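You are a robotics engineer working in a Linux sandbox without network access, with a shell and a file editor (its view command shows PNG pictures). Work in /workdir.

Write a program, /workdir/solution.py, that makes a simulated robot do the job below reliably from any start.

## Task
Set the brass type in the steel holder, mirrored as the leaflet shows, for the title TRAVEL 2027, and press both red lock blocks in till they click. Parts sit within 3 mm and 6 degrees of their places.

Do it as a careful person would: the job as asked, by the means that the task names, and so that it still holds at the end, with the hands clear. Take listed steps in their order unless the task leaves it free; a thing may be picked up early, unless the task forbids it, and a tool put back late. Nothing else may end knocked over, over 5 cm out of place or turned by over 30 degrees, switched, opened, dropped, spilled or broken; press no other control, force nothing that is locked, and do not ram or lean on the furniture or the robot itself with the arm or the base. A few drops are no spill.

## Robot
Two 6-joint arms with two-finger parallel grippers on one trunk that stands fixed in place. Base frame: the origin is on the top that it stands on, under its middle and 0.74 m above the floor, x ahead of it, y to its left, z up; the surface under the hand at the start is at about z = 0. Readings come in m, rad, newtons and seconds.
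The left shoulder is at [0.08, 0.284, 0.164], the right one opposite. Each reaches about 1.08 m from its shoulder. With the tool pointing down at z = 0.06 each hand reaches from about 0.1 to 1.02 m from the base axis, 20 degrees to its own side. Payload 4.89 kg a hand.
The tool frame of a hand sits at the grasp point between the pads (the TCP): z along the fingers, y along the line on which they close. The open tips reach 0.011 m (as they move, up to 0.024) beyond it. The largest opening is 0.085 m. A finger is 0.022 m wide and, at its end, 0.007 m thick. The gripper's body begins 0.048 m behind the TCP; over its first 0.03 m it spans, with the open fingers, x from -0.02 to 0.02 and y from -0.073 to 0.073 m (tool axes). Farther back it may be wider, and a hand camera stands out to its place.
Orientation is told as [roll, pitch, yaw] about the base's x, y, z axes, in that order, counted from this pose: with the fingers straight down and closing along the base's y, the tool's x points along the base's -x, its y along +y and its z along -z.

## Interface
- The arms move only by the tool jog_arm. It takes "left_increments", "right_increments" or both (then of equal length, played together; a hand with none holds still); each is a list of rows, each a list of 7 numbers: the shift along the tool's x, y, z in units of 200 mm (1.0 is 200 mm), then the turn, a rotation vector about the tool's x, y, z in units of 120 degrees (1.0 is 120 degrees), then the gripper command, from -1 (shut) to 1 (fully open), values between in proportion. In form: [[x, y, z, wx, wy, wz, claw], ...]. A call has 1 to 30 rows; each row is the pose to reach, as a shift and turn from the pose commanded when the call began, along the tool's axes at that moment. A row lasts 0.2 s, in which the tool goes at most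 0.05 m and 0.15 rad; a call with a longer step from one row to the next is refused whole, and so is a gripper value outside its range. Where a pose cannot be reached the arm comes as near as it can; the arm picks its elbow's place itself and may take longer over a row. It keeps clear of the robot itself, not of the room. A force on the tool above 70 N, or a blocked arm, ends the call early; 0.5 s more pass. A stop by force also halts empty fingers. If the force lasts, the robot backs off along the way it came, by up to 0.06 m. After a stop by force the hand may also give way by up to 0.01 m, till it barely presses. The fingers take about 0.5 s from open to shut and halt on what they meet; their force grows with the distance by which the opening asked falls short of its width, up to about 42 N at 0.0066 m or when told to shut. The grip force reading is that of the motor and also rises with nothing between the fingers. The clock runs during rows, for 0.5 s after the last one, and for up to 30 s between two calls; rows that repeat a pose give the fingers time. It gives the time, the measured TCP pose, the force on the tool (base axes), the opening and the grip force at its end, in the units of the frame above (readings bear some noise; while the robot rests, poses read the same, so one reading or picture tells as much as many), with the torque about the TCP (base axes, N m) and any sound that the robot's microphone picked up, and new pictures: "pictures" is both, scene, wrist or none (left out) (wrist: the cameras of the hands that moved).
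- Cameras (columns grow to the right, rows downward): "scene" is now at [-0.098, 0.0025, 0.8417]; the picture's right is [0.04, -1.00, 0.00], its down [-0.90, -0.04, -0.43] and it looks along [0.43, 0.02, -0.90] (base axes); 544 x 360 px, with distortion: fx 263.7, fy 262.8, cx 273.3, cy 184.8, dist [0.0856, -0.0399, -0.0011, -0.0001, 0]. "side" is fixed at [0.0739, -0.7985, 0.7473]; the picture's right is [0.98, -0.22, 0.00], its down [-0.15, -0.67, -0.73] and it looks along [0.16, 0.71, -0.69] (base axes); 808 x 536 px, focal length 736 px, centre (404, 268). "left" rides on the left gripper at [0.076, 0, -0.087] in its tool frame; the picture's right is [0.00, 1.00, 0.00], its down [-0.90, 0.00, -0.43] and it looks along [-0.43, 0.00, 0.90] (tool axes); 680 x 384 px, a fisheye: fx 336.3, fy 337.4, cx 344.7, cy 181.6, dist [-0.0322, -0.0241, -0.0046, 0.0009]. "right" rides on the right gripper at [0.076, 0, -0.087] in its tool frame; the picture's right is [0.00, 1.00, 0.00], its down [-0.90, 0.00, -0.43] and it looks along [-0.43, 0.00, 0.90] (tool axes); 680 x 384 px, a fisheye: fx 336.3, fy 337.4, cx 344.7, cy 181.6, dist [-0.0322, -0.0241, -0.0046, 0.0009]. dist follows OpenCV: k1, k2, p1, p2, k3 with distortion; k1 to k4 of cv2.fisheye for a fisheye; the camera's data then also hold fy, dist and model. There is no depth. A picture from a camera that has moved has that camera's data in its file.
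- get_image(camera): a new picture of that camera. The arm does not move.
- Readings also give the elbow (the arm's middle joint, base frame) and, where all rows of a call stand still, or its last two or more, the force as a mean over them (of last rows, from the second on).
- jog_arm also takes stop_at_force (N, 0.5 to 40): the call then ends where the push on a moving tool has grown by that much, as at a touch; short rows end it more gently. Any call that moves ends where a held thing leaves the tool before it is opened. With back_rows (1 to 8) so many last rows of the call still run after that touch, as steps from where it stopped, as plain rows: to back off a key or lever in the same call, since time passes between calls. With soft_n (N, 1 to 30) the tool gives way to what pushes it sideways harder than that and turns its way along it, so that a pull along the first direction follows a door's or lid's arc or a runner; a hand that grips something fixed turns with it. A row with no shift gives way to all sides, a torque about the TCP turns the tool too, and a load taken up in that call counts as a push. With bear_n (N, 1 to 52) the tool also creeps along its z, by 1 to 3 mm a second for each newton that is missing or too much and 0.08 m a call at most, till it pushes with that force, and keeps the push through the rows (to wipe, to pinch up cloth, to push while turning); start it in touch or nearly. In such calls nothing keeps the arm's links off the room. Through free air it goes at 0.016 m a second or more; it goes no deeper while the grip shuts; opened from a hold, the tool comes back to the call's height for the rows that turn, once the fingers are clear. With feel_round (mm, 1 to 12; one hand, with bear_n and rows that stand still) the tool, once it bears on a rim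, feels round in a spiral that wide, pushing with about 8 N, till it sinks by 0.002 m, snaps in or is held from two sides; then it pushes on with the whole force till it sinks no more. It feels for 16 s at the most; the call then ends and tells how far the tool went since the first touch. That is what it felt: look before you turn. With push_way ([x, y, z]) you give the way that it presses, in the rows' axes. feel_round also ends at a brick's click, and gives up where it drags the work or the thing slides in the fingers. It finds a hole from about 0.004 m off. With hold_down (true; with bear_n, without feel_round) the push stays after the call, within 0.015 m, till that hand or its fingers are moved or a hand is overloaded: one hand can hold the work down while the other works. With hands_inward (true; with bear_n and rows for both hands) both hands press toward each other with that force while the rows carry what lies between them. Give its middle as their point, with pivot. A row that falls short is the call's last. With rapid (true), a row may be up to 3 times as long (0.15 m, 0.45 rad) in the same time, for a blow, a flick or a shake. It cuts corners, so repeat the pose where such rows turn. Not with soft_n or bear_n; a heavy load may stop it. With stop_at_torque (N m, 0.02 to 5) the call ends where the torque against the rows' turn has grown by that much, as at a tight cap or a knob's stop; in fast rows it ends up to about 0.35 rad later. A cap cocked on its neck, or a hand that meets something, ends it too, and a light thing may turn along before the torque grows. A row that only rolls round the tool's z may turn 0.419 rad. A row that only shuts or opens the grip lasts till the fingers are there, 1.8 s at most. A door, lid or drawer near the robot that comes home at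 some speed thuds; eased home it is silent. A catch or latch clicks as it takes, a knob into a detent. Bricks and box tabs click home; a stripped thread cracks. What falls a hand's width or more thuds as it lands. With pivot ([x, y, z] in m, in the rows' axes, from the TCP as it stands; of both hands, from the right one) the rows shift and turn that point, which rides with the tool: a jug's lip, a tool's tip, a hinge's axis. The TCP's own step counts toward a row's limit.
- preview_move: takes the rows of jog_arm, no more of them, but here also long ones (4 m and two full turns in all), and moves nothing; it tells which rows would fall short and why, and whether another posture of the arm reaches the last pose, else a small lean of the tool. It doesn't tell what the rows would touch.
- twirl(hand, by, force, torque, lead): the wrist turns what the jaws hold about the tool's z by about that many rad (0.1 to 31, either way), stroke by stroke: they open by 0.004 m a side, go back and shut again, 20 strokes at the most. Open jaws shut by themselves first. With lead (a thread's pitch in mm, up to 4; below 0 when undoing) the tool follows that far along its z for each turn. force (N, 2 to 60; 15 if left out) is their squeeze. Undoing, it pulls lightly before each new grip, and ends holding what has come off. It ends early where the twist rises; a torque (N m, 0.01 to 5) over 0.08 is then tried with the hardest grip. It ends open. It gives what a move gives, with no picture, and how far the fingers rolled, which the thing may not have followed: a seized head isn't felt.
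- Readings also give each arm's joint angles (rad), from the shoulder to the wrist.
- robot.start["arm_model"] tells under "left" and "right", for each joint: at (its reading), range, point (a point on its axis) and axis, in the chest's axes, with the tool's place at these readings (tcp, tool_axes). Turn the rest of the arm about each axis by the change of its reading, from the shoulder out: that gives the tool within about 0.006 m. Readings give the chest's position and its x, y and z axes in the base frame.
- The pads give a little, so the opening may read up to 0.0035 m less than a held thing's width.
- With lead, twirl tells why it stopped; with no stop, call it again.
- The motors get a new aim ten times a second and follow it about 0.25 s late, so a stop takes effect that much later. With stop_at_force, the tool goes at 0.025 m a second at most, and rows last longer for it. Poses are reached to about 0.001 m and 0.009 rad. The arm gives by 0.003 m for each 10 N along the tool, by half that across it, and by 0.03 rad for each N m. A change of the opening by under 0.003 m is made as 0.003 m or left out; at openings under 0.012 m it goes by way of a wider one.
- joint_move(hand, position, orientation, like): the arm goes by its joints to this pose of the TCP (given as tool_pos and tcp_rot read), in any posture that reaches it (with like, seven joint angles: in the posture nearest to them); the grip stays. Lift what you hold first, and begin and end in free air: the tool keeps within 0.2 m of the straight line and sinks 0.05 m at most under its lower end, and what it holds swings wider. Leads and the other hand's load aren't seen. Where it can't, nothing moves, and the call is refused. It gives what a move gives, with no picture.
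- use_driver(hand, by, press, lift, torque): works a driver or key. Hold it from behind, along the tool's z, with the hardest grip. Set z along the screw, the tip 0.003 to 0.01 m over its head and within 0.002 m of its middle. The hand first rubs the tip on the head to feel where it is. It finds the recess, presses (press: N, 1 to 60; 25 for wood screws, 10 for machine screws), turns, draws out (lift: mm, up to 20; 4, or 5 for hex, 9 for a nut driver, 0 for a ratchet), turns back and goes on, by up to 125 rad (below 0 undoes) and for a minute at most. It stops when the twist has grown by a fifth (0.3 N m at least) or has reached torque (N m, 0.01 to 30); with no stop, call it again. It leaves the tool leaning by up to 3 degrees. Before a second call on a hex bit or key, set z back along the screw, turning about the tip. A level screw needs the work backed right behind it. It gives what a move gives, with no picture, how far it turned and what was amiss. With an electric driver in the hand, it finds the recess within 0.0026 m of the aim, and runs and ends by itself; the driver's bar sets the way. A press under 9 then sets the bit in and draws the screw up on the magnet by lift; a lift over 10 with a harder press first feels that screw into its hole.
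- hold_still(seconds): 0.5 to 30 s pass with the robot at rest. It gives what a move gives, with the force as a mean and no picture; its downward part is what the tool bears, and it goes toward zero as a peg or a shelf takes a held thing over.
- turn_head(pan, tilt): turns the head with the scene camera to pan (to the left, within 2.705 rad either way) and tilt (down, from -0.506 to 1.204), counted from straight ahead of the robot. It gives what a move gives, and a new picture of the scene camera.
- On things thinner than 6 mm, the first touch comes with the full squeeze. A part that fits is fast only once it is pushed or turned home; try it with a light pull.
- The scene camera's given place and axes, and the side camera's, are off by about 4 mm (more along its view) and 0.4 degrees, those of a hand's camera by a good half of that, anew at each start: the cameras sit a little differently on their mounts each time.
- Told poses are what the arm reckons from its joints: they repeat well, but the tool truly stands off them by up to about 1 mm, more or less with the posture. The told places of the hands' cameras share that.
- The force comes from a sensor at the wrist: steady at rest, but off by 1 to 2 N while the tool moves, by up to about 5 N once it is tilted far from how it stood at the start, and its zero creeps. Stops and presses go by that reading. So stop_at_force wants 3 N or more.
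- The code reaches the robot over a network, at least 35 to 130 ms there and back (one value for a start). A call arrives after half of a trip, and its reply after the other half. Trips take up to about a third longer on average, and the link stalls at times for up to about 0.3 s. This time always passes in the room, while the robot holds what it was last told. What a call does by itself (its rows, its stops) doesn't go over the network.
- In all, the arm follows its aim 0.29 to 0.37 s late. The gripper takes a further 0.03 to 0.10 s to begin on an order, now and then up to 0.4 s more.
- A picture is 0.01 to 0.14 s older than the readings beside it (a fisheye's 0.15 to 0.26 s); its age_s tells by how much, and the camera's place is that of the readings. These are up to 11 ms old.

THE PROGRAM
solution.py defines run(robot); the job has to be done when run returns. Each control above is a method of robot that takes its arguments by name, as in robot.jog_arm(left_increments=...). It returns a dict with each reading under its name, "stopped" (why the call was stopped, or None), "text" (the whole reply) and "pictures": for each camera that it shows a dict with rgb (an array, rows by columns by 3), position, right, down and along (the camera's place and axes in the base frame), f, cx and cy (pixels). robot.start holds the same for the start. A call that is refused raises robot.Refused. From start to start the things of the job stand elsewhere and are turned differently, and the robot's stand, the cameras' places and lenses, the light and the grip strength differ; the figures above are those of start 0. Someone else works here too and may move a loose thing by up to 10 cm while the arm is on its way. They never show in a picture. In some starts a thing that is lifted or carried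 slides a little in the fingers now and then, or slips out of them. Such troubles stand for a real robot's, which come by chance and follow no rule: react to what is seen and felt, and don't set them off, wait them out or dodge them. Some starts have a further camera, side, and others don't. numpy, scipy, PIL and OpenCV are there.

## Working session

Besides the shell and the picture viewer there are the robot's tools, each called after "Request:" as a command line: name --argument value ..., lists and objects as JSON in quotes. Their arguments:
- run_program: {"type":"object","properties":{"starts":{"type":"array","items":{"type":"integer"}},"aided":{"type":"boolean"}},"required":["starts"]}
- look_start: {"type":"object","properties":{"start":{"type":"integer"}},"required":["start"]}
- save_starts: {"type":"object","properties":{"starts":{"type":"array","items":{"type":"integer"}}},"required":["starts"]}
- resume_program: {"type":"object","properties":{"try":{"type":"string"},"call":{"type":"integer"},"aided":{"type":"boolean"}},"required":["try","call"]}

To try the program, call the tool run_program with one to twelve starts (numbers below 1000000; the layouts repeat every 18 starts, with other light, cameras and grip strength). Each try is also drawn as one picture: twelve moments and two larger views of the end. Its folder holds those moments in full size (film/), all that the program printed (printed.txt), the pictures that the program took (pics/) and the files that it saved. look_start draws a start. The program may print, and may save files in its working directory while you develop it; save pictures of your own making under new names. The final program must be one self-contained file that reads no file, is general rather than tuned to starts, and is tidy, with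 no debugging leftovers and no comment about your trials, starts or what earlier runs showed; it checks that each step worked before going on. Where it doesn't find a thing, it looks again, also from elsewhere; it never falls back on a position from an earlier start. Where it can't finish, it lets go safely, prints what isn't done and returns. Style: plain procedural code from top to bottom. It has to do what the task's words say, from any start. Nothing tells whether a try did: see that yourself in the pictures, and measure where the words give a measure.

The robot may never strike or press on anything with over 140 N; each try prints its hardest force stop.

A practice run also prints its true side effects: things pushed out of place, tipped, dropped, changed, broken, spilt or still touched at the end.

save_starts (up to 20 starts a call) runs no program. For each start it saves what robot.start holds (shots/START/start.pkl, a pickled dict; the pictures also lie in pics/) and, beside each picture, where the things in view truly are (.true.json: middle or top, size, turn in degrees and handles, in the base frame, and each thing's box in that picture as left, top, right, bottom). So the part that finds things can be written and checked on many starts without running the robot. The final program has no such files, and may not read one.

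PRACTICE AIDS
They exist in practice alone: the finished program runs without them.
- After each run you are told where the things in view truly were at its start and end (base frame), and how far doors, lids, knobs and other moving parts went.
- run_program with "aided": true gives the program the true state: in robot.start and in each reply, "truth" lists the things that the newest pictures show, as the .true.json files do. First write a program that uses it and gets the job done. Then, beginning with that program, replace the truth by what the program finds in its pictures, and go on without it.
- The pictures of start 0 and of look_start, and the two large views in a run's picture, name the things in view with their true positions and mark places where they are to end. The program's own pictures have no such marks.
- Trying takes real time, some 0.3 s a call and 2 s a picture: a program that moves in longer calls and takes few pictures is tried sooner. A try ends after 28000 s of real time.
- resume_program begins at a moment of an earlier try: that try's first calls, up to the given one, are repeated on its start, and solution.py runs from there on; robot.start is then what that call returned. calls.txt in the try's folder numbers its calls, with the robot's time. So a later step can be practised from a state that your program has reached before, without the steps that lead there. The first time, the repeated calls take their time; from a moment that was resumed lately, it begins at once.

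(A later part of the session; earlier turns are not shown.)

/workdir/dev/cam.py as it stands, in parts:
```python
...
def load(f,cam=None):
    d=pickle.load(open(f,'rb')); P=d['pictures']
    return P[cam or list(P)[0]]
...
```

Request:
run_program --starts '[1,6,9,11,12,13]' --aided true

```text
start 1: the program ran to its end; ended at 138 s after 55 calls; force stops 0; side effects: none; picture: runs/009_start1/film.png
truly, at the start (base frame, m): steel type holder middle [0.2, -0.09, 0.015], turned -79.0 degrees; letter t type middle [0.115, 0.131, 0.009], turned -179.0 degrees; letter r type middle [0.221, -0.378, 0.02], turned -90.0 degrees; letter a type middle [0.172, 0.165, 0.02], turned -91.0 degrees; letter v type middle [0.259, -0.322, 0.012], turned 169.0 degrees; letter e type middle [0.235, 0.216, 0.02], turned -91.0 degrees; letter l type middle [0.159, -0.326, 0.02], turned -90.0 degrees; diamond type middle [0.221, -0.326, 0.02], turned -90.0 degrees; figure two type middle [0.171, 0.113, 0.02], turned -91.0 degrees; figure nought type middle [0.162, 0.269, 0.012], turned -82.0 degrees; figure two type middle [0.221, -0.222, 0.02], turned -90.0 degrees; figure seven type middle [0.159, -0.274, 0.02], turned -90.0 degrees; diamond type middle [0.232, 0.06, 0.02], turned -91.0 degrees; red lock block middle [0.173, 0.217, 0.021], turned -91.0 degrees; red lock block middle [0.228, -0.43, 0.013], turned -17.0 degrees; type leaflet middle [0.439, -0.068, 0.133], turned -89.0 degrees
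truly, at the end (base frame, m): steel type holder middle [0.2, -0.09, 0.015], turned -79.0 degrees; letter t type middle [0.115, 0.131, 0.009], turned -179.0 degrees; letter r type middle [0.221, -0.378, 0.02], turned -90.0 degrees; letter a type middle [0.172, 0.165, 0.02], turned -91.0 degrees; letter v type middle [0.259, -0.322, 0.012], turned 169.0 degrees; letter e type middle [0.235, 0.216, 0.02], turned -91.0 degrees; letter l type middle [0.159, -0.326, 0.02], turned -90.0 degrees; diamond type middle [0.221, -0.326, 0.02], turned -90.0 degrees; figure two type middle [0.171, 0.113, 0.02], turned -91.0 degrees; figure nought type middle [0.162, 0.269, 0.012], turned -82.0 degrees; figure two type middle [0.221, -0.222, 0.02], turned -90.0 degrees; figure seven type middle [0.159, -0.274, 0.02], turned -90.0 degrees; diamond type middle [0.232, 0.06, 0.02], turned -91.0 degrees; red lock block middle [0.173, 0.217, 0.021], turned -91.0 degrees; red lock block middle [0.228, -0.43, 0.013], turned -17.0 degrees; left type case middle [0.203, 0.139, 0.006], turned -91.0 degrees
16

start 6: the program ran to its end; ended at 140 s after 58 calls; force stops 0; side effects: none; picture: runs/009_start6/film.png
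truly, at the start (base frame, m): steel type holder middle [0.192, 0.066, 0.015], turned -90.0 degrees; letter t type middle [0.221, 0.264, 0.02], turned -90.0 degrees; letter r type middle [0.229, -0.225, 0.02], turned -88.0 degrees; letter a type middle [0.159, 0.316, 0.02], turned -90.0 degrees; letter v type middle [0.225, -0.121, 0.02], turned -88.0 degrees; letter e type middle [0.221, 0.368, 0.02], turned -90.0 degrees; letter l type middle [0.131, -0.271, 0.012], turned -44.0 degrees; diamond type middle [0.227, -0.173, 0.02], turned -88.0 degrees; figure two type middle [0.171, 0.409, 0.012], turned -109.0 degrees; figure nought type middle [0.221, 0.316, 0.02], turned -90.0 degrees; figure two type middle [0.224, -0.069, 0.02], turned -88.0 degrees; figure seven type middle [0.214, -0.28, 0.009], turned 145.0 degrees; diamond type middle [0.102, 0.192, 0.009], turned -176.0 degrees; red lock block middle [0.236, 0.412, 0.013], turned 62.0 degrees; red lock block middle [0.167, -0.227, 0.021], turned -88.0 degrees; type leaflet middle [0.434, 0.087, 0.133], turned -73.0 degrees
truly, at the end (base frame, m): steel type holder middle [0.192, 0.066, 0.015], turned -90.0 degrees; letter t type middle [0.221, 0.264, 0.02], turned -90.0 degrees; letter r type middle [0.229, -0.225, 0.02], turned -88.0 degrees; letter a type middle [0.159, 0.316, 0.02], turned -90.0 degrees; letter v type middle [0.225, -0.121, 0.02], turned -88.0 degrees; letter e type middle [0.221, 0.368, 0.02], turned -90.0 degrees; letter l type middle [0.131, -0.271, 0.012], turned -44.0 degrees; diamond type middle [0.227, -0.173, 0.02], turned -88.0 degrees; figure two type middle [0.171, 0.409, 0.012], turned -109.0 degrees; figure nought type middle [0.221, 0.316, 0.02], turned -90.0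 degrees; figure two type middle [0.224, -0.069, 0.02], turned -88.0 degrees; figure seven type middle [0.214, -0.28, 0.009], turned 145.0 degrees; diamond type middle [0.102, 0.192, 0.009], turned -176.0 degrees; red lock block middle [0.236, 0.412, 0.013], turned 62.0 degrees; red lock block middle [0.167, -0.227, 0.021], turned -88.0 degrees; left type case middle [0.19, 0.29, 0.006], turned -90.0 degrees
16

start 9: the program ran to its end; ended at 133 s after 60 calls; force stops 0; side effects: none; picture: runs/009_start9/film.png
truly, at the start (base frame, m): steel type holder middle [0.229, 0.012, 0.015], turned -88.0 degrees; letter t type middle [0.221, 0.214, 0.02], turned -90.0 degrees; letter r type middle [0.13, -0.33, 0.012], turned -49.0 degrees; letter a type middle [0.159, 0.266, 0.02], turned -90.0 degrees; letter v type middle [0.221, -0.174, 0.02], turned -90.0 degrees; letter e type middle [0.151, 0.368, 0.012], turned -6.0 degrees; letter l type middle [0.159, -0.226, 0.02], turned -90.0 degrees; diamond type middle [0.221, -0.226, 0.02], turned -90.0 degrees; figure two type middle [0.159, 0.214, 0.02], turned -90.0 degrees; figure nought type middle [0.224, 0.36, 0.012], turned 49.0 degrees; figure two type middle [0.1, -0.138, 0.009], turned 2.0 degrees; figure seven type middle [0.159, -0.174, 0.02], turned -90.0 degrees; diamond type middle [0.221, 0.162, 0.02], turned -90.0 degrees; red lock block middle [0.159, 0.318, 0.021], turned -90.0 degrees; red lock block middle [0.159, -0.278, 0.021], turned -90.0 degrees; type leaflet middle [0.438, -0.011, 0.133], turned -93.0 degrees
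truly, at the end (base frame, m): steel type holder middle [0.229, 0.012, 0.015], turned -88.0 degrees; letter t type middle [0.221, 0.214, 0.02], turned -90.0 degrees; letter r type middle [0.13, -0.33, 0.012], turned -49.0 degrees; letter a type middle [0.159, 0.266, 0.02], turned -90.0 degrees; letter v type middle [0.221, -0.174, 0.02], turned -90.0 degrees; letter e type middle [0.151, 0.368, 0.012], turned -6.0 degrees; letter l type middle [0.159, -0.226, 0.02], turned -90.0 degrees; diamond type middle [0.221, -0.226, 0.02], turned -90.0 degrees; figure two type middle [0.159, 0.214, 0.02], turned -90.0 degrees; figure nought type middle [0.224, 0.36, 0.012], turned 49.0 degrees; figure two type middle [0.1, -0.138, 0.009], turned 2.0 degrees; figure seven type middle [0.159, -0.174, 0.02], turned -90.0 degrees; diamond type middle [0.221, 0.162, 0.02], turned -90.0 degrees; red lock block middle [0.159, 0.318, 0.021], turned -90.0 degrees; red lock block middle [0.159, -0.278, 0.021], turned -90.0 degrees; left type case middle [0.19, 0.24, 0.006], turned -90.0 degrees
16

start 11: the program ran to its end; ended at 141 s after 60 calls; force stops 0; side effects: none; picture: runs/009_start11/film.png
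truly, at the start (base frame, m): steel type holder middle [0.192, 0.024, 0.015], turned -90.0 degrees; letter t type middle [0.221, 0.214, 0.02], turned -90.0 degrees; letter r type middle [0.221, -0.278, 0.02], turned -90.0 degrees; letter a type middle [0.159, 0.266, 0.02], turned -90.0 degrees; letter v type middle [0.221, -0.174, 0.02], turned -90.0 degrees; letter e type middle [0.158, 0.375, 0.009], turned -91.0 degrees; letter l type middle [0.143, -0.322, 0.012], turned 30.0 degrees; diamond type middle [0.221, -0.226, 0.02], turned -90.0 degrees; figure two type middle [0.159, 0.214, 0.02], turned -90.0 degrees; figure nought type middle [0.221, 0.266, 0.02], turned -90.0 degrees; figure two type middle [0.256, -0.138, 0.012], turned 4.0 degrees; figure seven type middle [0.159, -0.174, 0.02], turned -90.0 degrees; diamond type middle [0.221, 0.162, 0.02], turned -90.0 degrees; red lock block middle [0.205, 0.366, 0.013], turned 131.0 degrees; red lock block middle [0.241, -0.328, 0.013], turned -82.0 degrees; type leaflet middle [0.441, 0.009, 0.133], turned -72.0 degrees
truly, at the end (base frame, m): steel type holder middle [0.192, 0.024, 0.015], turned -90.0 degrees; letter t type middle [0.221, 0.214, 0.02], turned -90.0 degrees; letter r type middle [0.221, -0.278, 0.02], turned -90.0 degrees; letter a type middle [0.159, 0.266, 0.02], turned -90.0 degrees; letter v type middle [0.221, -0.174, 0.02], turned -90.0 degrees; letter e type middle [0.158, 0.375, 0.009], turned -91.0 degrees; letter l type middle [0.143, -0.322, 0.012], turned 30.0 degrees; diamond type middle [0.221, -0.226, 0.02], turned -90.0 degrees; figure two type middle [0.159, 0.214, 0.02], turned -90.0 degrees; figure nought type middle [0.221, 0.266, 0.02], turned -90.0 degrees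; figure two type middle [0.256, -0.138, 0.012], turned 4.0 degrees; figure seven type middle [0.159, -0.174, 0.02], turned -90.0 degrees; diamond type middle [0.221, 0.162, 0.02], turned -90.0 degrees; red lock block middle [0.205, 0.366, 0.013], turned 131.0 degrees; red lock block middle [0.241, -0.328, 0.013], turned -82.0 degrees; left type case middle [0.19, 0.24, 0.006], turned -90.0 degrees
16

start 12: the program ran to its end; ended at 136 s after 63 calls; force stops 0; side effects: none; picture: runs/009_start12/film.png
truly, at the start (base frame, m): steel type holder middle [0.226, 0.02, 0.015], turned 99.0 degrees; letter t type middle [0.245, 0.361, 0.012], turned -67.0 degrees; letter r type middle [0.259, -0.17, 0.012], turned -4.0 degrees; letter a type middle [0.159, 0.266, 0.02], turned -90.0 degrees; letter v type middle [0.221, -0.174, 0.02], turned -90.0 degrees; letter e type middle [0.221, 0.318, 0.02], turned -90.0 degrees; letter l type middle [0.102, -0.266, 0.009], turned -169.0 degrees; diamond type middle [0.221, -0.226, 0.02], turned -90.0 degrees; figure two type middle [0.187, 0.355, 0.012], turned 90.0 degrees; figure nought type middle [0.221, 0.266, 0.02], turned -90.0 degrees; figure two type middle [0.221, -0.122, 0.02], turned -90.0 degrees; figure seven type middle [0.177, -0.327, 0.012], turned -150.0 degrees; diamond type middle [0.221, 0.162, 0.02], turned -90.0 degrees; red lock block middle [0.159, 0.318, 0.021], turned -90.0 degrees; red lock block middle [0.125, -0.32, 0.013], turned -133.0 degrees; type leaflet middle [0.426, 0.027, 0.133], turned -91.0 degrees
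truly, at the end (base frame, m): steel type holder middle [0.226, 0.02, 0.015], turned 99.0 degrees; letter t type middle [0.245, 0.361, 0.012], turned -67.0 degrees; letter r type middle [0.259, -0.17, 0.012], turned -4.0 degrees; letter a type middle [0.159, 0.266, 0.02], turned -90.0 degrees; letter v type middle [0.221, -0.174, 0.02], turned -90.0 degrees; letter e type middle [0.221, 0.318, 0.02], turned -90.0 degrees; letter l type middle [0.102, -0.266, 0.009], turned -169.0 degrees; diamond type middle [0.221, -0.226, 0.02], turned -90.0 degrees; figure two type middle [0.187, 0.355, 0.012], turned 90.0 degrees; figure nought type middle [0.221, 0.266, 0.02], turned -90.0 degrees; figure two type middle [0.221, -0.122, 0.02], turned -90.0 degrees; figure seven type middle [0.177, -0.327, 0.012], turned -150.0 degrees; diamond type middle [0.221, 0.162, 0.02], turned -90.0 degrees; red lock block middle [0.159, 0.318, 0.021], turned -90.0 degrees; red lock block middle [0.125, -0.32, 0.013], turned -133.0 degrees; type leaflet middle [0.426, 0.027, 0.133], turned -91.0 degrees
16

start 13: the program ran to its end; ended at 142 s after 57 calls; force stops 0; side effects: none; picture: runs/009_start13/film.png
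truly, at the start (base frame, m): steel type holder middle [0.185, -0.081, 0.015], turned -20.0 degrees; letter t type middle [0.276, 0.137, 0.009], turned -175.0 degrees; letter r type middle [0.174, -0.417, 0.012], turned 77.0 degrees; letter a type middle [0.159, 0.166, 0.02], turned -90.0 degrees; letter v type middle [0.221, -0.274, 0.02], turned -90.0 degrees; letter e type middle [0.221, 0.218, 0.02], turned -90.0 degrees; letter l type middle [0.241, -0.429, 0.012], turned -60.0 degrees; diamond type middle [0.221, -0.326, 0.02], turned -90.0 degrees; figure two type middle [0.159, 0.114, 0.02], turned -90.0 degrees; figure nought type middle [0.185, 0.256, 0.012], turned 73.0 degrees; figure two type middle [0.221, -0.222, 0.02], turned -90.0 degrees; figure seven type middle [0.159, -0.274, 0.02], turned -90.0 degrees; diamond type middle [0.221, 0.062, 0.02], turned -90.0 degrees; red lock block middle [0.25, 0.26, 0.013], turned -69.0 degrees; red lock block middle [0.159, -0.378, 0.021], turned -90.0 degrees; teal t-shirt middle [0.433, -0.68, 0.03], its own corners (two of the hem, then the upper outer ends) [[0.356, -0.659, 0.002], [0.422, -0.709, 0.005], [0.421, -0.766, 0.001], [0.378, -0.591, 0.001]], the middle of its top edge [0.532, -0.705, 0.009], 18% lying open
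truly, at the end (base frame, m): steel type holder middle [0.185, -0.081, 0.015], turned -20.0 degrees; letter t type middle [0.276, 0.137, 0.009], turned -175.0 degrees; letter r type middle [0.174, -0.417, 0.012], turned 77.0 degrees; letter a type middle [0.159, 0.166, 0.02], turned -90.0 degrees; letter v type middle [0.221, -0.274, 0.02], turned -90.0 degrees; letter e type middle [0.221, 0.218, 0.02], turned -90.0 degrees; letter l type middle [0.241, -0.429, 0.012], turned -60.0 degrees; diamond type middle [0.221, -0.326, 0.02], turned -90.0 degrees; figure two type middle [0.159, 0.114, 0.02], turned -90.0 degrees; figure nought type middle [0.185, 0.256, 0.012], turned 73.0 degrees; figure two type middle [0.221, -0.222, 0.02], turned -90.0 degrees; figure seven type middle [0.159, -0.274, 0.02], turned -90.0 degrees; diamond type middle [0.221, 0.062, 0.02], turned -90.0 degrees; red lock block middle [0.25, 0.26, 0.013], turned -69.0 degrees; red lock block middle [0.159, -0.378, 0.021], turned -90.0 degrees; left type case middle [0.19, 0.14, 0.006], turned -90.0 degrees
16
```

```bash
cd /workdir; ls runs
```

```text
002_start0
003_start0
004_start0
005_start0
006_start3
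007_start3
008_start3
009_start1
009_start11
009_start12
009_start13
009_start6
009_start9
```

```bash
cd /workdir/dev; cat > sheet.py <<'E'
import pickle,sys,cv2,numpy as np
def sheet(ims,cols,out,sc=1):
    ims=[cv2.resize(i,None,fx=sc,fy=sc,interpolation=cv2.INTER_AREA if sc<1 else cv2.INTER_CUBIC) for i in ims]
    while len(ims)%cols: ims.append(ims[0]*0)
    cv2.imwrite(out,np.vstack([np.hstack(ims[i:i+cols]) for i in range(0,len(ims),cols)])[...,::-1])
E
python3 -c "
from sheet import *
ims=[]
for s in [1,6,9,11,12,13]:
    D=pickle.load(open(f'../runs/009_start{s}/data.pkl','rb'))['D']
    S=[d for d in D if d['tag']=='survey']
    ims+=[S[i]['pic']['rgb'][:300,60:620] for i in (1,3,6)]
sheet(ims,3,'../pics/v1.png')
from cam import *
ims=[]
for s in [1,6,9,11,12,13]:
    F=pickle.load(open(f'../runs/009_start{s}/data.pkl','rb'))
    for d in F['D']:
        if d['tag']=='near': ims.append(d['pic']['rgb'][140:290,265:425])
print(len(ims))
sheet(ims,10,'../pics/v2.png',1.2)
"
```

```text
45
```

View /workdir/pics/v1.png

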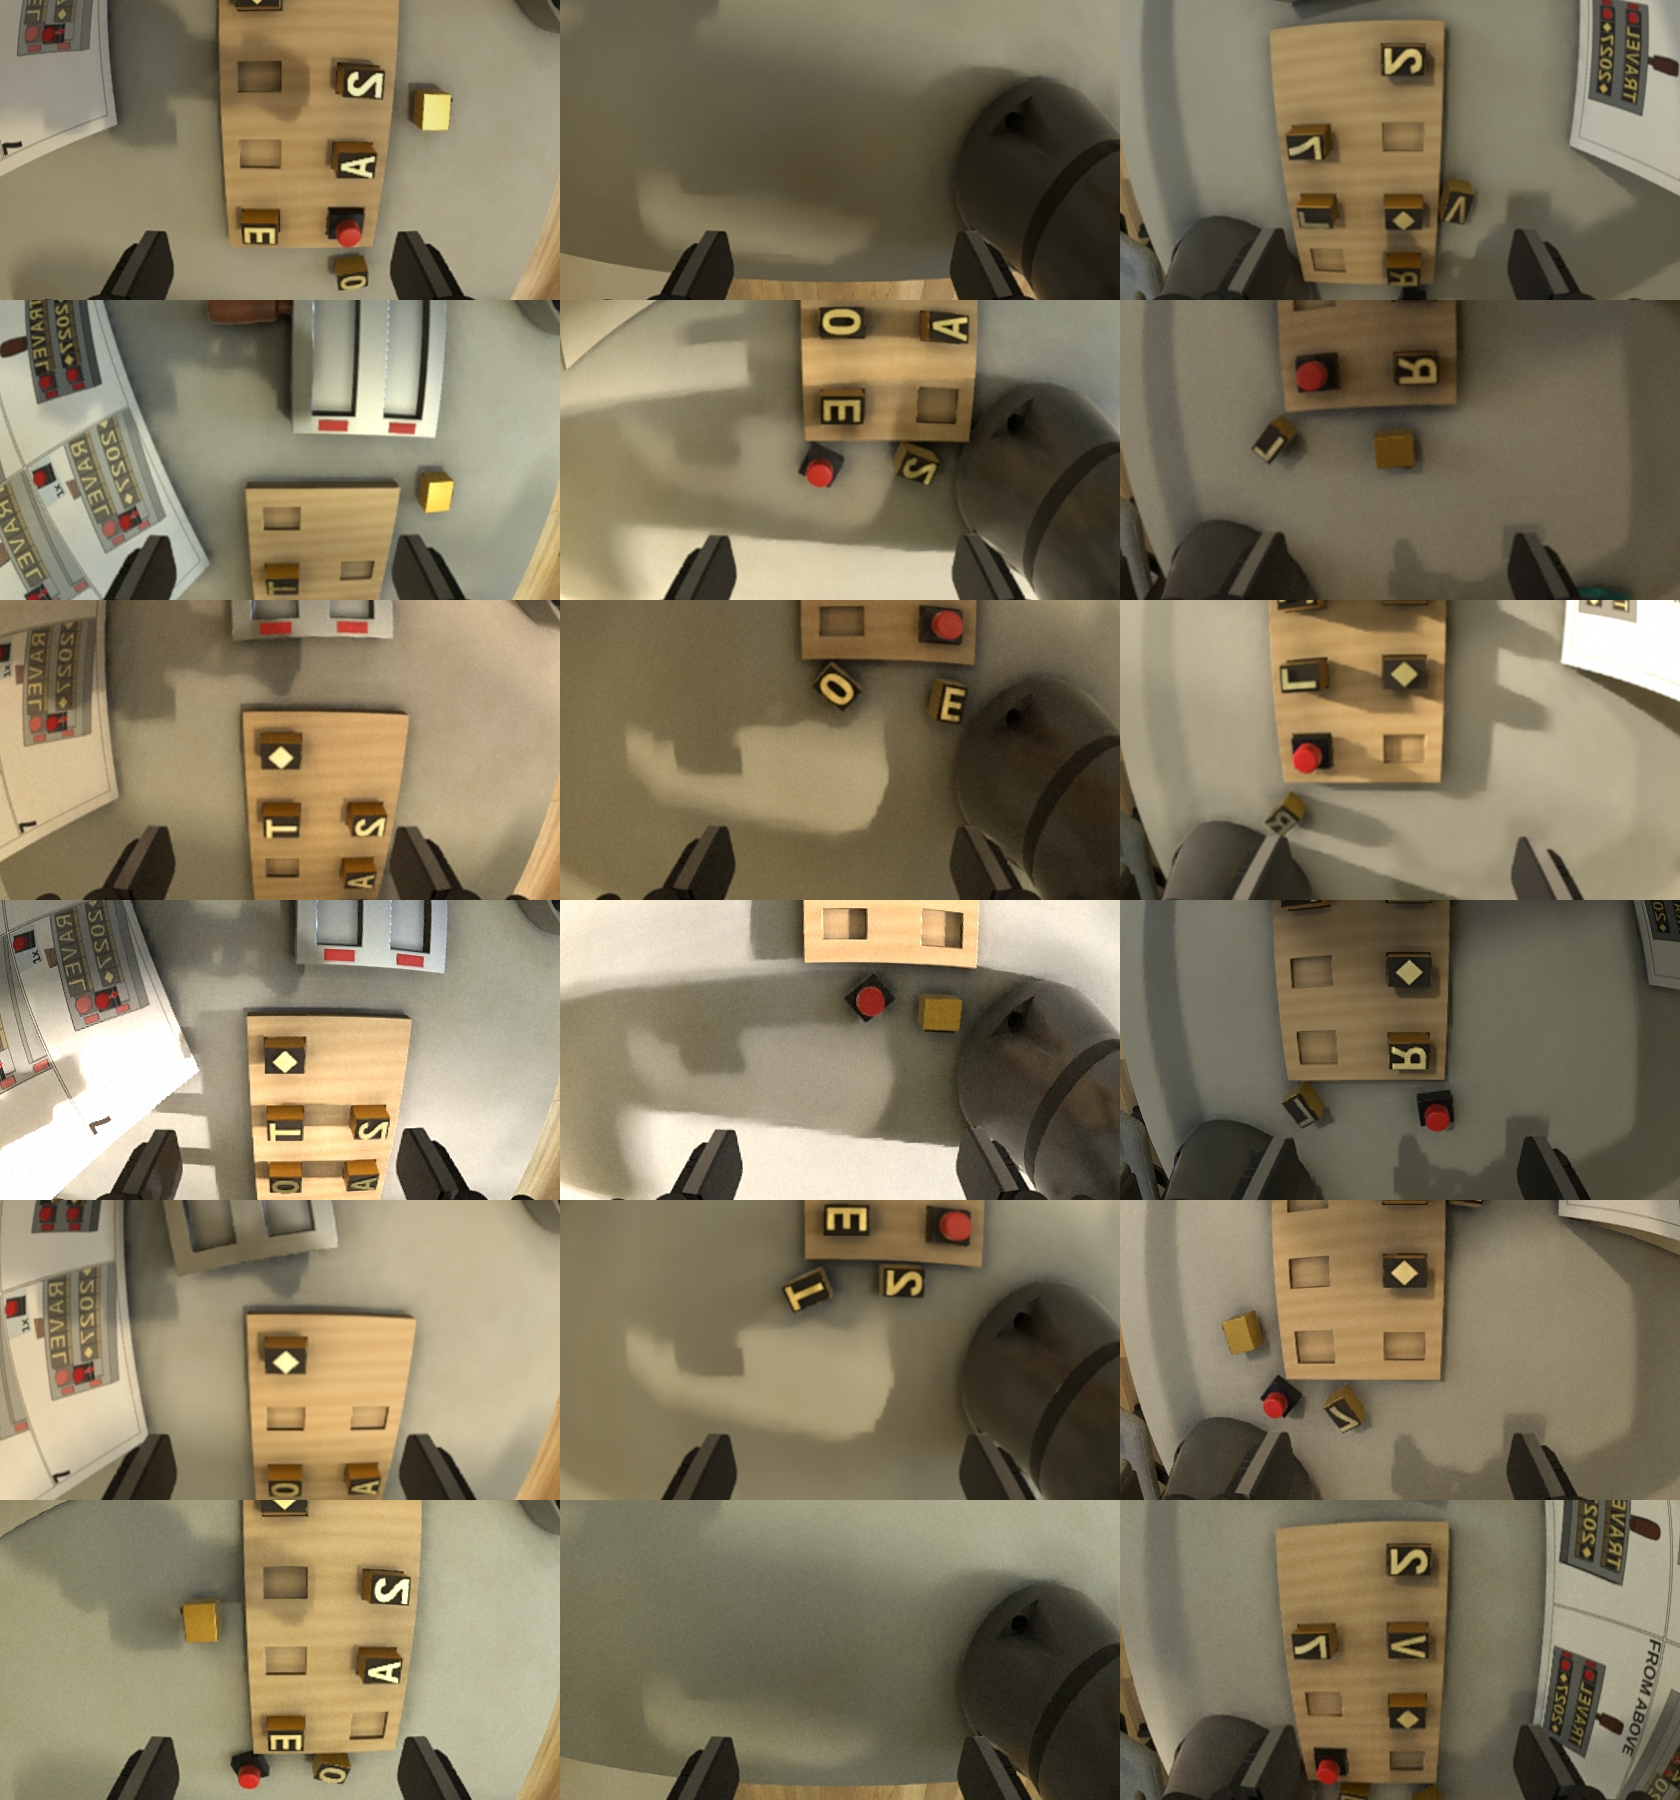

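View /workdir/pics/v2.png

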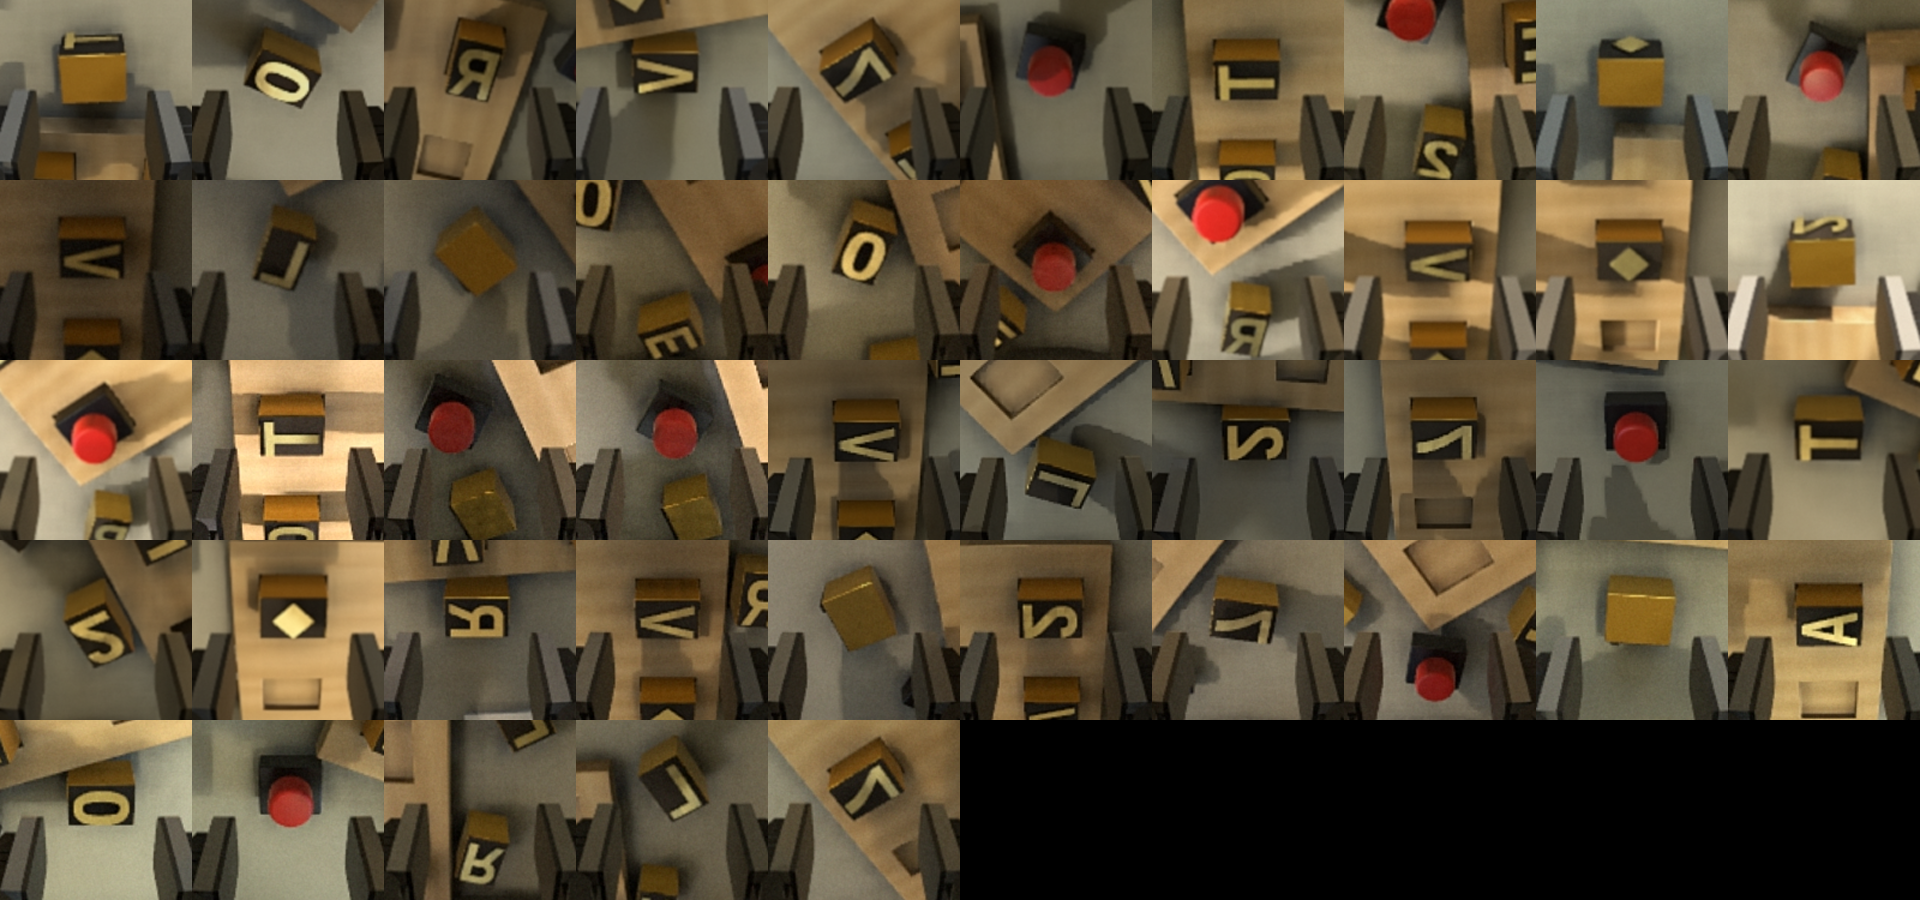

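```bash
cd /workdir/dev; cat > vis1.py <<'E'
import numpy as np, cv2, pickle
from scipy.spatial.transform import Rotation as Rot
from scipy.optimize import least_squares, minimize
MM=0.001
MOUNT={'left':np.zeros(6),'right':np.zeros(6)}
def Rz(a):
    c,s=np.cos(a),np.sin(a); return np.array([[c,-s,0],[s,c,0],[0,0,1.]])
def make_view(pic,hand,opening=0.085):
    rgb=pic['rgb'].astype(np.float32)
    r,g,b=cv2.split(cv2.GaussianBlur(rgb,(0,0),0.6)+6)
    return dict(pic=pic,hand=hand,opening=opening,light=np.log((r+g+b)/3),glow=np.sqrt(rgb[...,0]+rgb[...,1]),
        red=(r-g)/(r+g),redlin=r-g,brass=np.log(g/b))
def camera(v,m=None):
    m=MOUNT[v['hand']] if m is None else m
    p=v['pic']; A=np.array([p['right'],p['down'],p['along']]).T
    return p['position']+A@m[:3],A@Rot.from_rotvec(m[3:]).as_matrix()
def project(v,X,m=None):
    pos,R=camera(v,m); p=v['pic']
    c=(X-pos)@R
    r=np.hypot(c[...,0],c[...,1])+1e-12
    th=np.arctan2(r,c[...,2]); t2=th*th; k=p['dist']
    td=th*(1+t2*(k[0]+t2*(k[1]+t2*(k[2]+t2*k[3]))))/r
    return np.stack([p['cx']+p['f']*td*c[...,0],p['cy']+p['fy']*td*c[...,1]],-1)
def onplane(v,uv,z,m=None):
    pos,R=camera(v,m); p=v['pic']
    x=(uv[...,0]-p['cx'])/p['f'];y=(uv[...,1]-p['cy'])/p['fy']
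    td=np.hypot(x,y)+1e-12; th=td; k=p['dist']
    for _ in range(8):
        t2=th*th; th=td/(1+t2*(k[0]+t2*(k[1]+t2*(k[2]+t2*k[3]))))
    d=np.stack([np.sin(th)*x/td,np.sin(th)*y/td,np.cos(th)],-1)@R.T
    return pos+d*((z-pos[2])/d[...,2])[...,None]
def sample(v,ch,uv):
    uv=uv.astype(np.float32); im=v[ch] if ch!='rgb' else v['pic']['rgb']
    if uv.ndim==2: return cv2.remap(im,uv[None,:,0],uv[None,:,1],cv2.INTER_CUBIC,borderMode=cv2.BORDER_REPLICATE)[0]
    return cv2.remap(im,uv[...,0],uv[...,1],cv2.INTER_CUBIC,borderMode=cv2.BORDER_REPLICATE)
def visible(v,uv):
    u,w=uv[...,0]-v['pic']['cx'],uv[...,1]
    return (np.hypot(u,w-182)<320)&(w>2)&((w<226)|((abs(u)<v['opening']*1150)&(w<330)))
def plane(c,yaw,w,h,res):
    U,V=np.meshgrid((np.arange(round(w/res))-round(w/res)/2+.5)*res,-(np.arange(round(h/res))-round(h/res)/2+.5)*res)
    return np.stack([U,V,U*0],-1)@Rz(yaw).T+c
TOP=0.028
def holder_edges():
    E=[]
    def box(xa,xb,ya,yb,kind,nx,ny,m):
        for t in np.linspace(m,1-m,nx):
            E.extend([[xa+(xb-xa)*t,ya,0,-1,kind],[xa+(xb-xa)*t,yb,0,1,kind]])
        for t in np.linspace(.2,.8,ny):
            E.extend([[xa,ya+(yb-ya)*t,-1,0,kind],[xb,ya+(yb-ya)*t,1,0,kind]])
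    box(-78,78,-47,47,0,14,8,.06)
    for y in (-22,22):
        box(-66,66,y-13,y+13,1,12,4,.08)
        box(-76,-69,y-9,y+9,2,4,6,.3)
    E=np.array(E,float); k=E[:,4]
    return np.c_[E[:,:2]*MM,TOP+(k==2)*0.0003],np.c_[E[:,2:4],k*0],k
HX,HN,HK=holder_edges()
def edge_hits(v,q,rng):
    X=HX@Rz(q[2]).T+[q[0],q[1],0]; N=HN@Rz(q[2]).T
    s=np.arange(-rng,rng+1e-6,0.0001)
    uv=project(v,X[:,None]+N[:,None]*s[None,:,None])
    ok=visible(v,uv).all(1)
    g=np.where(HK[:,None]==2,sample(v,'redlin',uv)/-100,sample(v,'light',uv))
    d=np.gradient(cv2.GaussianBlur(g,(0,0),sigmaX=2,sigmaY=0.01),0.1,axis=1)
    d=np.where(HK[:,None]==0,abs(d),d)
    i=d.argmax(1)
    ok&=(HK!=1)|(((camera(v)[0]-X)*N).sum(1)<-0.012)
    hit=ok&(d.max(1)>0.06)&(i>1)&(i<len(s)-2)
    return ok,hit,uv[np.arange(len(X)),i]
def fit_holder(views,q,ranges,mount=None):
    q=np.array(q,float)
    for rng in ranges:
        obs=[edge_hits(v,q,rng) for v in views]
        def res(x):
            m=x[3:] if mount else None
            X=HX@Rz(x[2]).T+[x[0],x[1],0]; N=HN@Rz(x[2]).T
            out=[((onplane(v,uv[hit],X[hit,2],m)-X[hit])*N[hit]).sum(1)/MM for v,(ok,hit,uv) in zip(views,obs)]
            return np.concatenate(out+([m/([0.004]*3+[0.006]*3)*0.3] if mount else [(x-q)*20]))
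        f=least_squares(res,np.r_[q,MOUNT[mount]] if mount else q,loss='cauchy' if rng<0.002 else 'soft_l1',f_scale=0.3,x_scale=MM)
        q=f.x[:3]
        if mount: MOUNT[mount]=f.x[3:]
    n=sum(o[0].sum() for o in obs)
    return q,(abs(f.fun)<0.5).sum()/max(n,30),np.median(abs(f.fun))
def red_marks(v):
    n,lab,st,cen=cv2.connectedComponentsWithStats(((v['red']>0.36)&(v['redlin']>30)).astype(np.uint8))
    out=[]
    for i in range(1,n):
        if st[i,4]<25: continue
        uv=np.argwhere(lab==i)[:,::-1].astype(float)
        if not visible(v,uv).all(): continue
        P=onplane(v,uv,TOP)[:,:2]
        ev=np.sqrt(np.maximum(np.linalg.eigvalsh(np.cov(P.T)),0)*12)/MM
        if 4<ev[0]<10.5 and 14<ev[1]<22: out.append(P.mean(0))
    return out
def find_holder(views):
    best=(0,None)
    for v in views:
        M=red_marks(v)
        for a in M:
            for b in M:
                if abs(np.linalg.norm(a-b)-0.044)<0.004:
                    yaw=np.arctan2(*(a-b)[::-1])-np.pi/2
                    q=np.r_[(a+b)/2+0.0725*Rz(yaw)[:2,0],yaw]
                    q,sc,_=fit_holder([v],q,[.004,.002,.0012])
                    print('   cand',q.round(4),round(sc,2))
                    if sc>best[0]: best=(sc,q)
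    return best
E
cat > t3.py <<'E'
from vis1 import *
import sys
from sheet import sheet
out={}
for s in [1,6,9,11,12,13]:
    F=pickle.load(open(f'../runs/009_start{s}/data.pkl','rb'))
    hd=[t for t in F['T'] if 'holder' in t['name']][0]
    y=np.radians(hd['yaw']); c=np.array(hd['centre'])-0.025*np.array([-np.sin(y),np.cos(y),0])
    print(s,'true',c.round(4),round(y,3))
    for h in ['right','left']:
        MOUNT[h]=np.zeros(6)
        V=[make_view(d['pic'],h) for d in F['D'] if d['tag']=='calib' and d['hand']==h]
        sc,q=find_holder(V[:1])
        if q is None: sc,q=find_holder(V[2:3])
        q,sc,med=fit_holder(V,q,[.006,.004,.003,.002,.0012,.001],h)
        print(h,(q[:2]*1000).round(2),np.degrees(q[2]).round(2),round(sc,2),round(med,2),(MOUNT[h]*1000).round(1))
        for v in V:
            q1,sc,med=fit_holder([v],q,[.0012,.001]); print('      ',((q1-q)*1000).round(2),round(sc,2))
        out[s,h]=MOUNT[h].copy()
pickle.dump(out,open('mounts.pkl','wb'))
E
python3 t3.py
```

```text
1 true [ 0.1755 -0.0948  0.015 ] -1.379
   cand [ 0.1741 -0.0937 -1.3751] 0.79
   cand [ 0.146   0.0483 -4.5178] 1.02
right [147.86  48.  ] -258.97 0.54 0.13 [ 1.1 -0.7  0.2 -4.8  0.7  4.3]
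       [-0.16 -0.01  2.86] 1.02
       [-0.   -0.01 -0.25] 0.49
       [ 0.35  0.06 -3.61] 0.49
       [-0.09 -0.03  0.27] 0.55
   cand [ 0.1466  0.046  -4.515 ] 0.5
   cand [ 0.1744 -0.0963 -1.3806] 0.67
left [176.54 -93.73] -77.56 0.87 0.2 [  2.9   0.4  -1.1  -5.4   2.8 -22.2]
       [-0.03 -0.06  3.05] 0.9
       [0.02 0.07 1.79] 1.0
       [-0.12 -0.11 -2.71] 0.83
       [ 0.02  0.12 -1.55] 0.97
6 true [0.167 0.066 0.015] -1.571
   cand [ 0.1676  0.068  -1.576 ] 0.85
   cand [0.1685 0.213  1.564 ] 0.49
right [167.05  66.56] -89.9 0.89 0.2 [-0.9 -0.9 -1.9  1.2  9.3 -3.8]
       [ 0.09 -0.06 -0.68] 0.83
       [-0.28  0.03 -3.17] 0.89
       [ 0.18 -0.04  0.03] 0.91
       [-0.06  0.02  1.94] 0.99
   cand [ 0.1678  0.0676 -1.5759] 0.74
   cand [0.1664 0.2122 1.5905] 0.31
left [168.21  65.08] -87.61 0.83 0.21 [  1.3   0.1  -0.2   3.5  16.1 -48.9]
       [ 0.08 -0.21  5.82] 0.9
       [0.01 0.25 0.63] 1.02
       [-0.13 -0.11 -3.16] 0.79
       [ 0.04  0.2  -0.02] 0.92
9 true [0.204  0.0111 0.015 ] -1.536
   cand [ 0.2066  0.0076 -1.5293] 0.66
   cand [ 0.2002  0.1525 -4.6685] 0.52
right [204.45  10.79] -86.79 0.91 0.18 [  0.4   2.   -2.7  -3.    7.7 -16.1]
       [ 0.02 -0.02  0.61] 0.89
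       [-0.03  0.01 -1.24] 0.94
       [-0.04  0.02 -1.67] 0.95
       [ 0.1  -0.    3.56] 0.98
   cand [ 0.201   0.1534 -4.6693] 0.4
   cand [ 0.2066  0.0086 -1.5355] 0.82
left [205.22   9.73] -85.35 0.87 0.21 [  0.3  -2.4  -0.1  -3.4  11.1 -40.6]
       [ 0.09 -0.14  4.43] 0.86
       [ 0.   -0.02 -1.14] 0.91
       [-0.12 -0.1  -2.29] 0.81
       [-0.01  0.19 -0.52] 0.97
11 true [0.167 0.024 0.015] -1.571
   cand [ 0.1665  0.0215 -1.5699] 0.77
   cand [ 0.1661  0.1665 -4.7077] 0.46
right [167.1   23.86] -89.07 0.96 0.18 [ -2.4   0.7  -3.   -3.1   8.8 -14.9]
       [-0.02 -0.11 -2.29] 0.91
       [-0.03  0.04 -0.2 ] 0.96
       [ 0.04 -0.03  0.24] 0.98
       [0.03 0.04 1.46] 1.02
   cand [ 0.1639  0.0234 -1.5698] 0.96
   cand [0.1634 0.1684 1.5756] 0.41
left [165.47  24.55] -88.93 0.89 0.21 [ -2.2  -3.6  -0.8 -10.7   7.7 -17.1]
       [-0.07 -0.08  0.45] 1.02
       [0.15 0.37 0.82] 0.97
       [-0.22 -0.14 -1.24] 0.9
       [ 0.18  0.33 -0.07] 0.9
12 true [0.2507 0.0239 0.015 ] 1.728
   cand [ 0.2516  0.0257 -4.5539] 0.68
   cand [ 0.2758 -0.1176 -1.3936] 0.41
right [250.71  24.54] -260.05 0.89 0.18 [ -2.1  -1.3   2.7  -9.5   7.5 -11.3]
       [-0.08  0.07 -0.19] 0.9
       [ 0.08 -0.02  0.46] 0.91
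       [-0.17  0.48  0.4 ] 0.93
       [ 0.11 -0.04 -0.75] 0.93
   cand [ 0.2737 -0.117  -1.407 ] 0.43
   cand [ 0.2507  0.0261 -4.5548] 0.73
left [251.7   23.56] -260.37 0.91 0.21 [ 1.5 -1.9 -4.  -6.1 -0.2 -3.9]
       [-0.03  0.14 -0.1 ] 0.93
       [ 0.09 -0.26 -1.57] 1.0
       [-0.17  0.1   2.89] 0.86
       [ 0.06 -0.2  -1.84] 0.98
13 true [ 0.1764 -0.1045  0.015 ] -0.349
   cand [ 0.1785 -0.1058 -0.3497] 0.85
   cand [ 0.0421 -0.0571 -3.4807] 0.41
right [ 177.5  -104.28] -21.45 0.88 0.2 [-1.  -1.6  0.4  0.3 -3.8 22.9]
       [ 0.07 -0.09  2.17] 0.92
       [-0.3   0.38 -2.2 ] 0.88
       [ 0.04 -0.2  -3.46] 0.94
       [-0.13  0.11 -1.9 ] 0.92
   cand [ 0.18   -0.1073 -0.3604] 0.63
   cand [ 0.0443 -0.0564 -3.4972] 0.46
left [ 177.29 -105.87] -20.0 0.9 0.18 [-1.9  1.8 -3.4 -1.8  8.3 -4.2]
       [ 0.06  0.06 -0.65] 0.94
       [-0.01 -0.06 -0.2 ] 0.93
       [0.26 0.01 1.66] 0.83
       [-0.04 -0.05  0.04] 1.01
```

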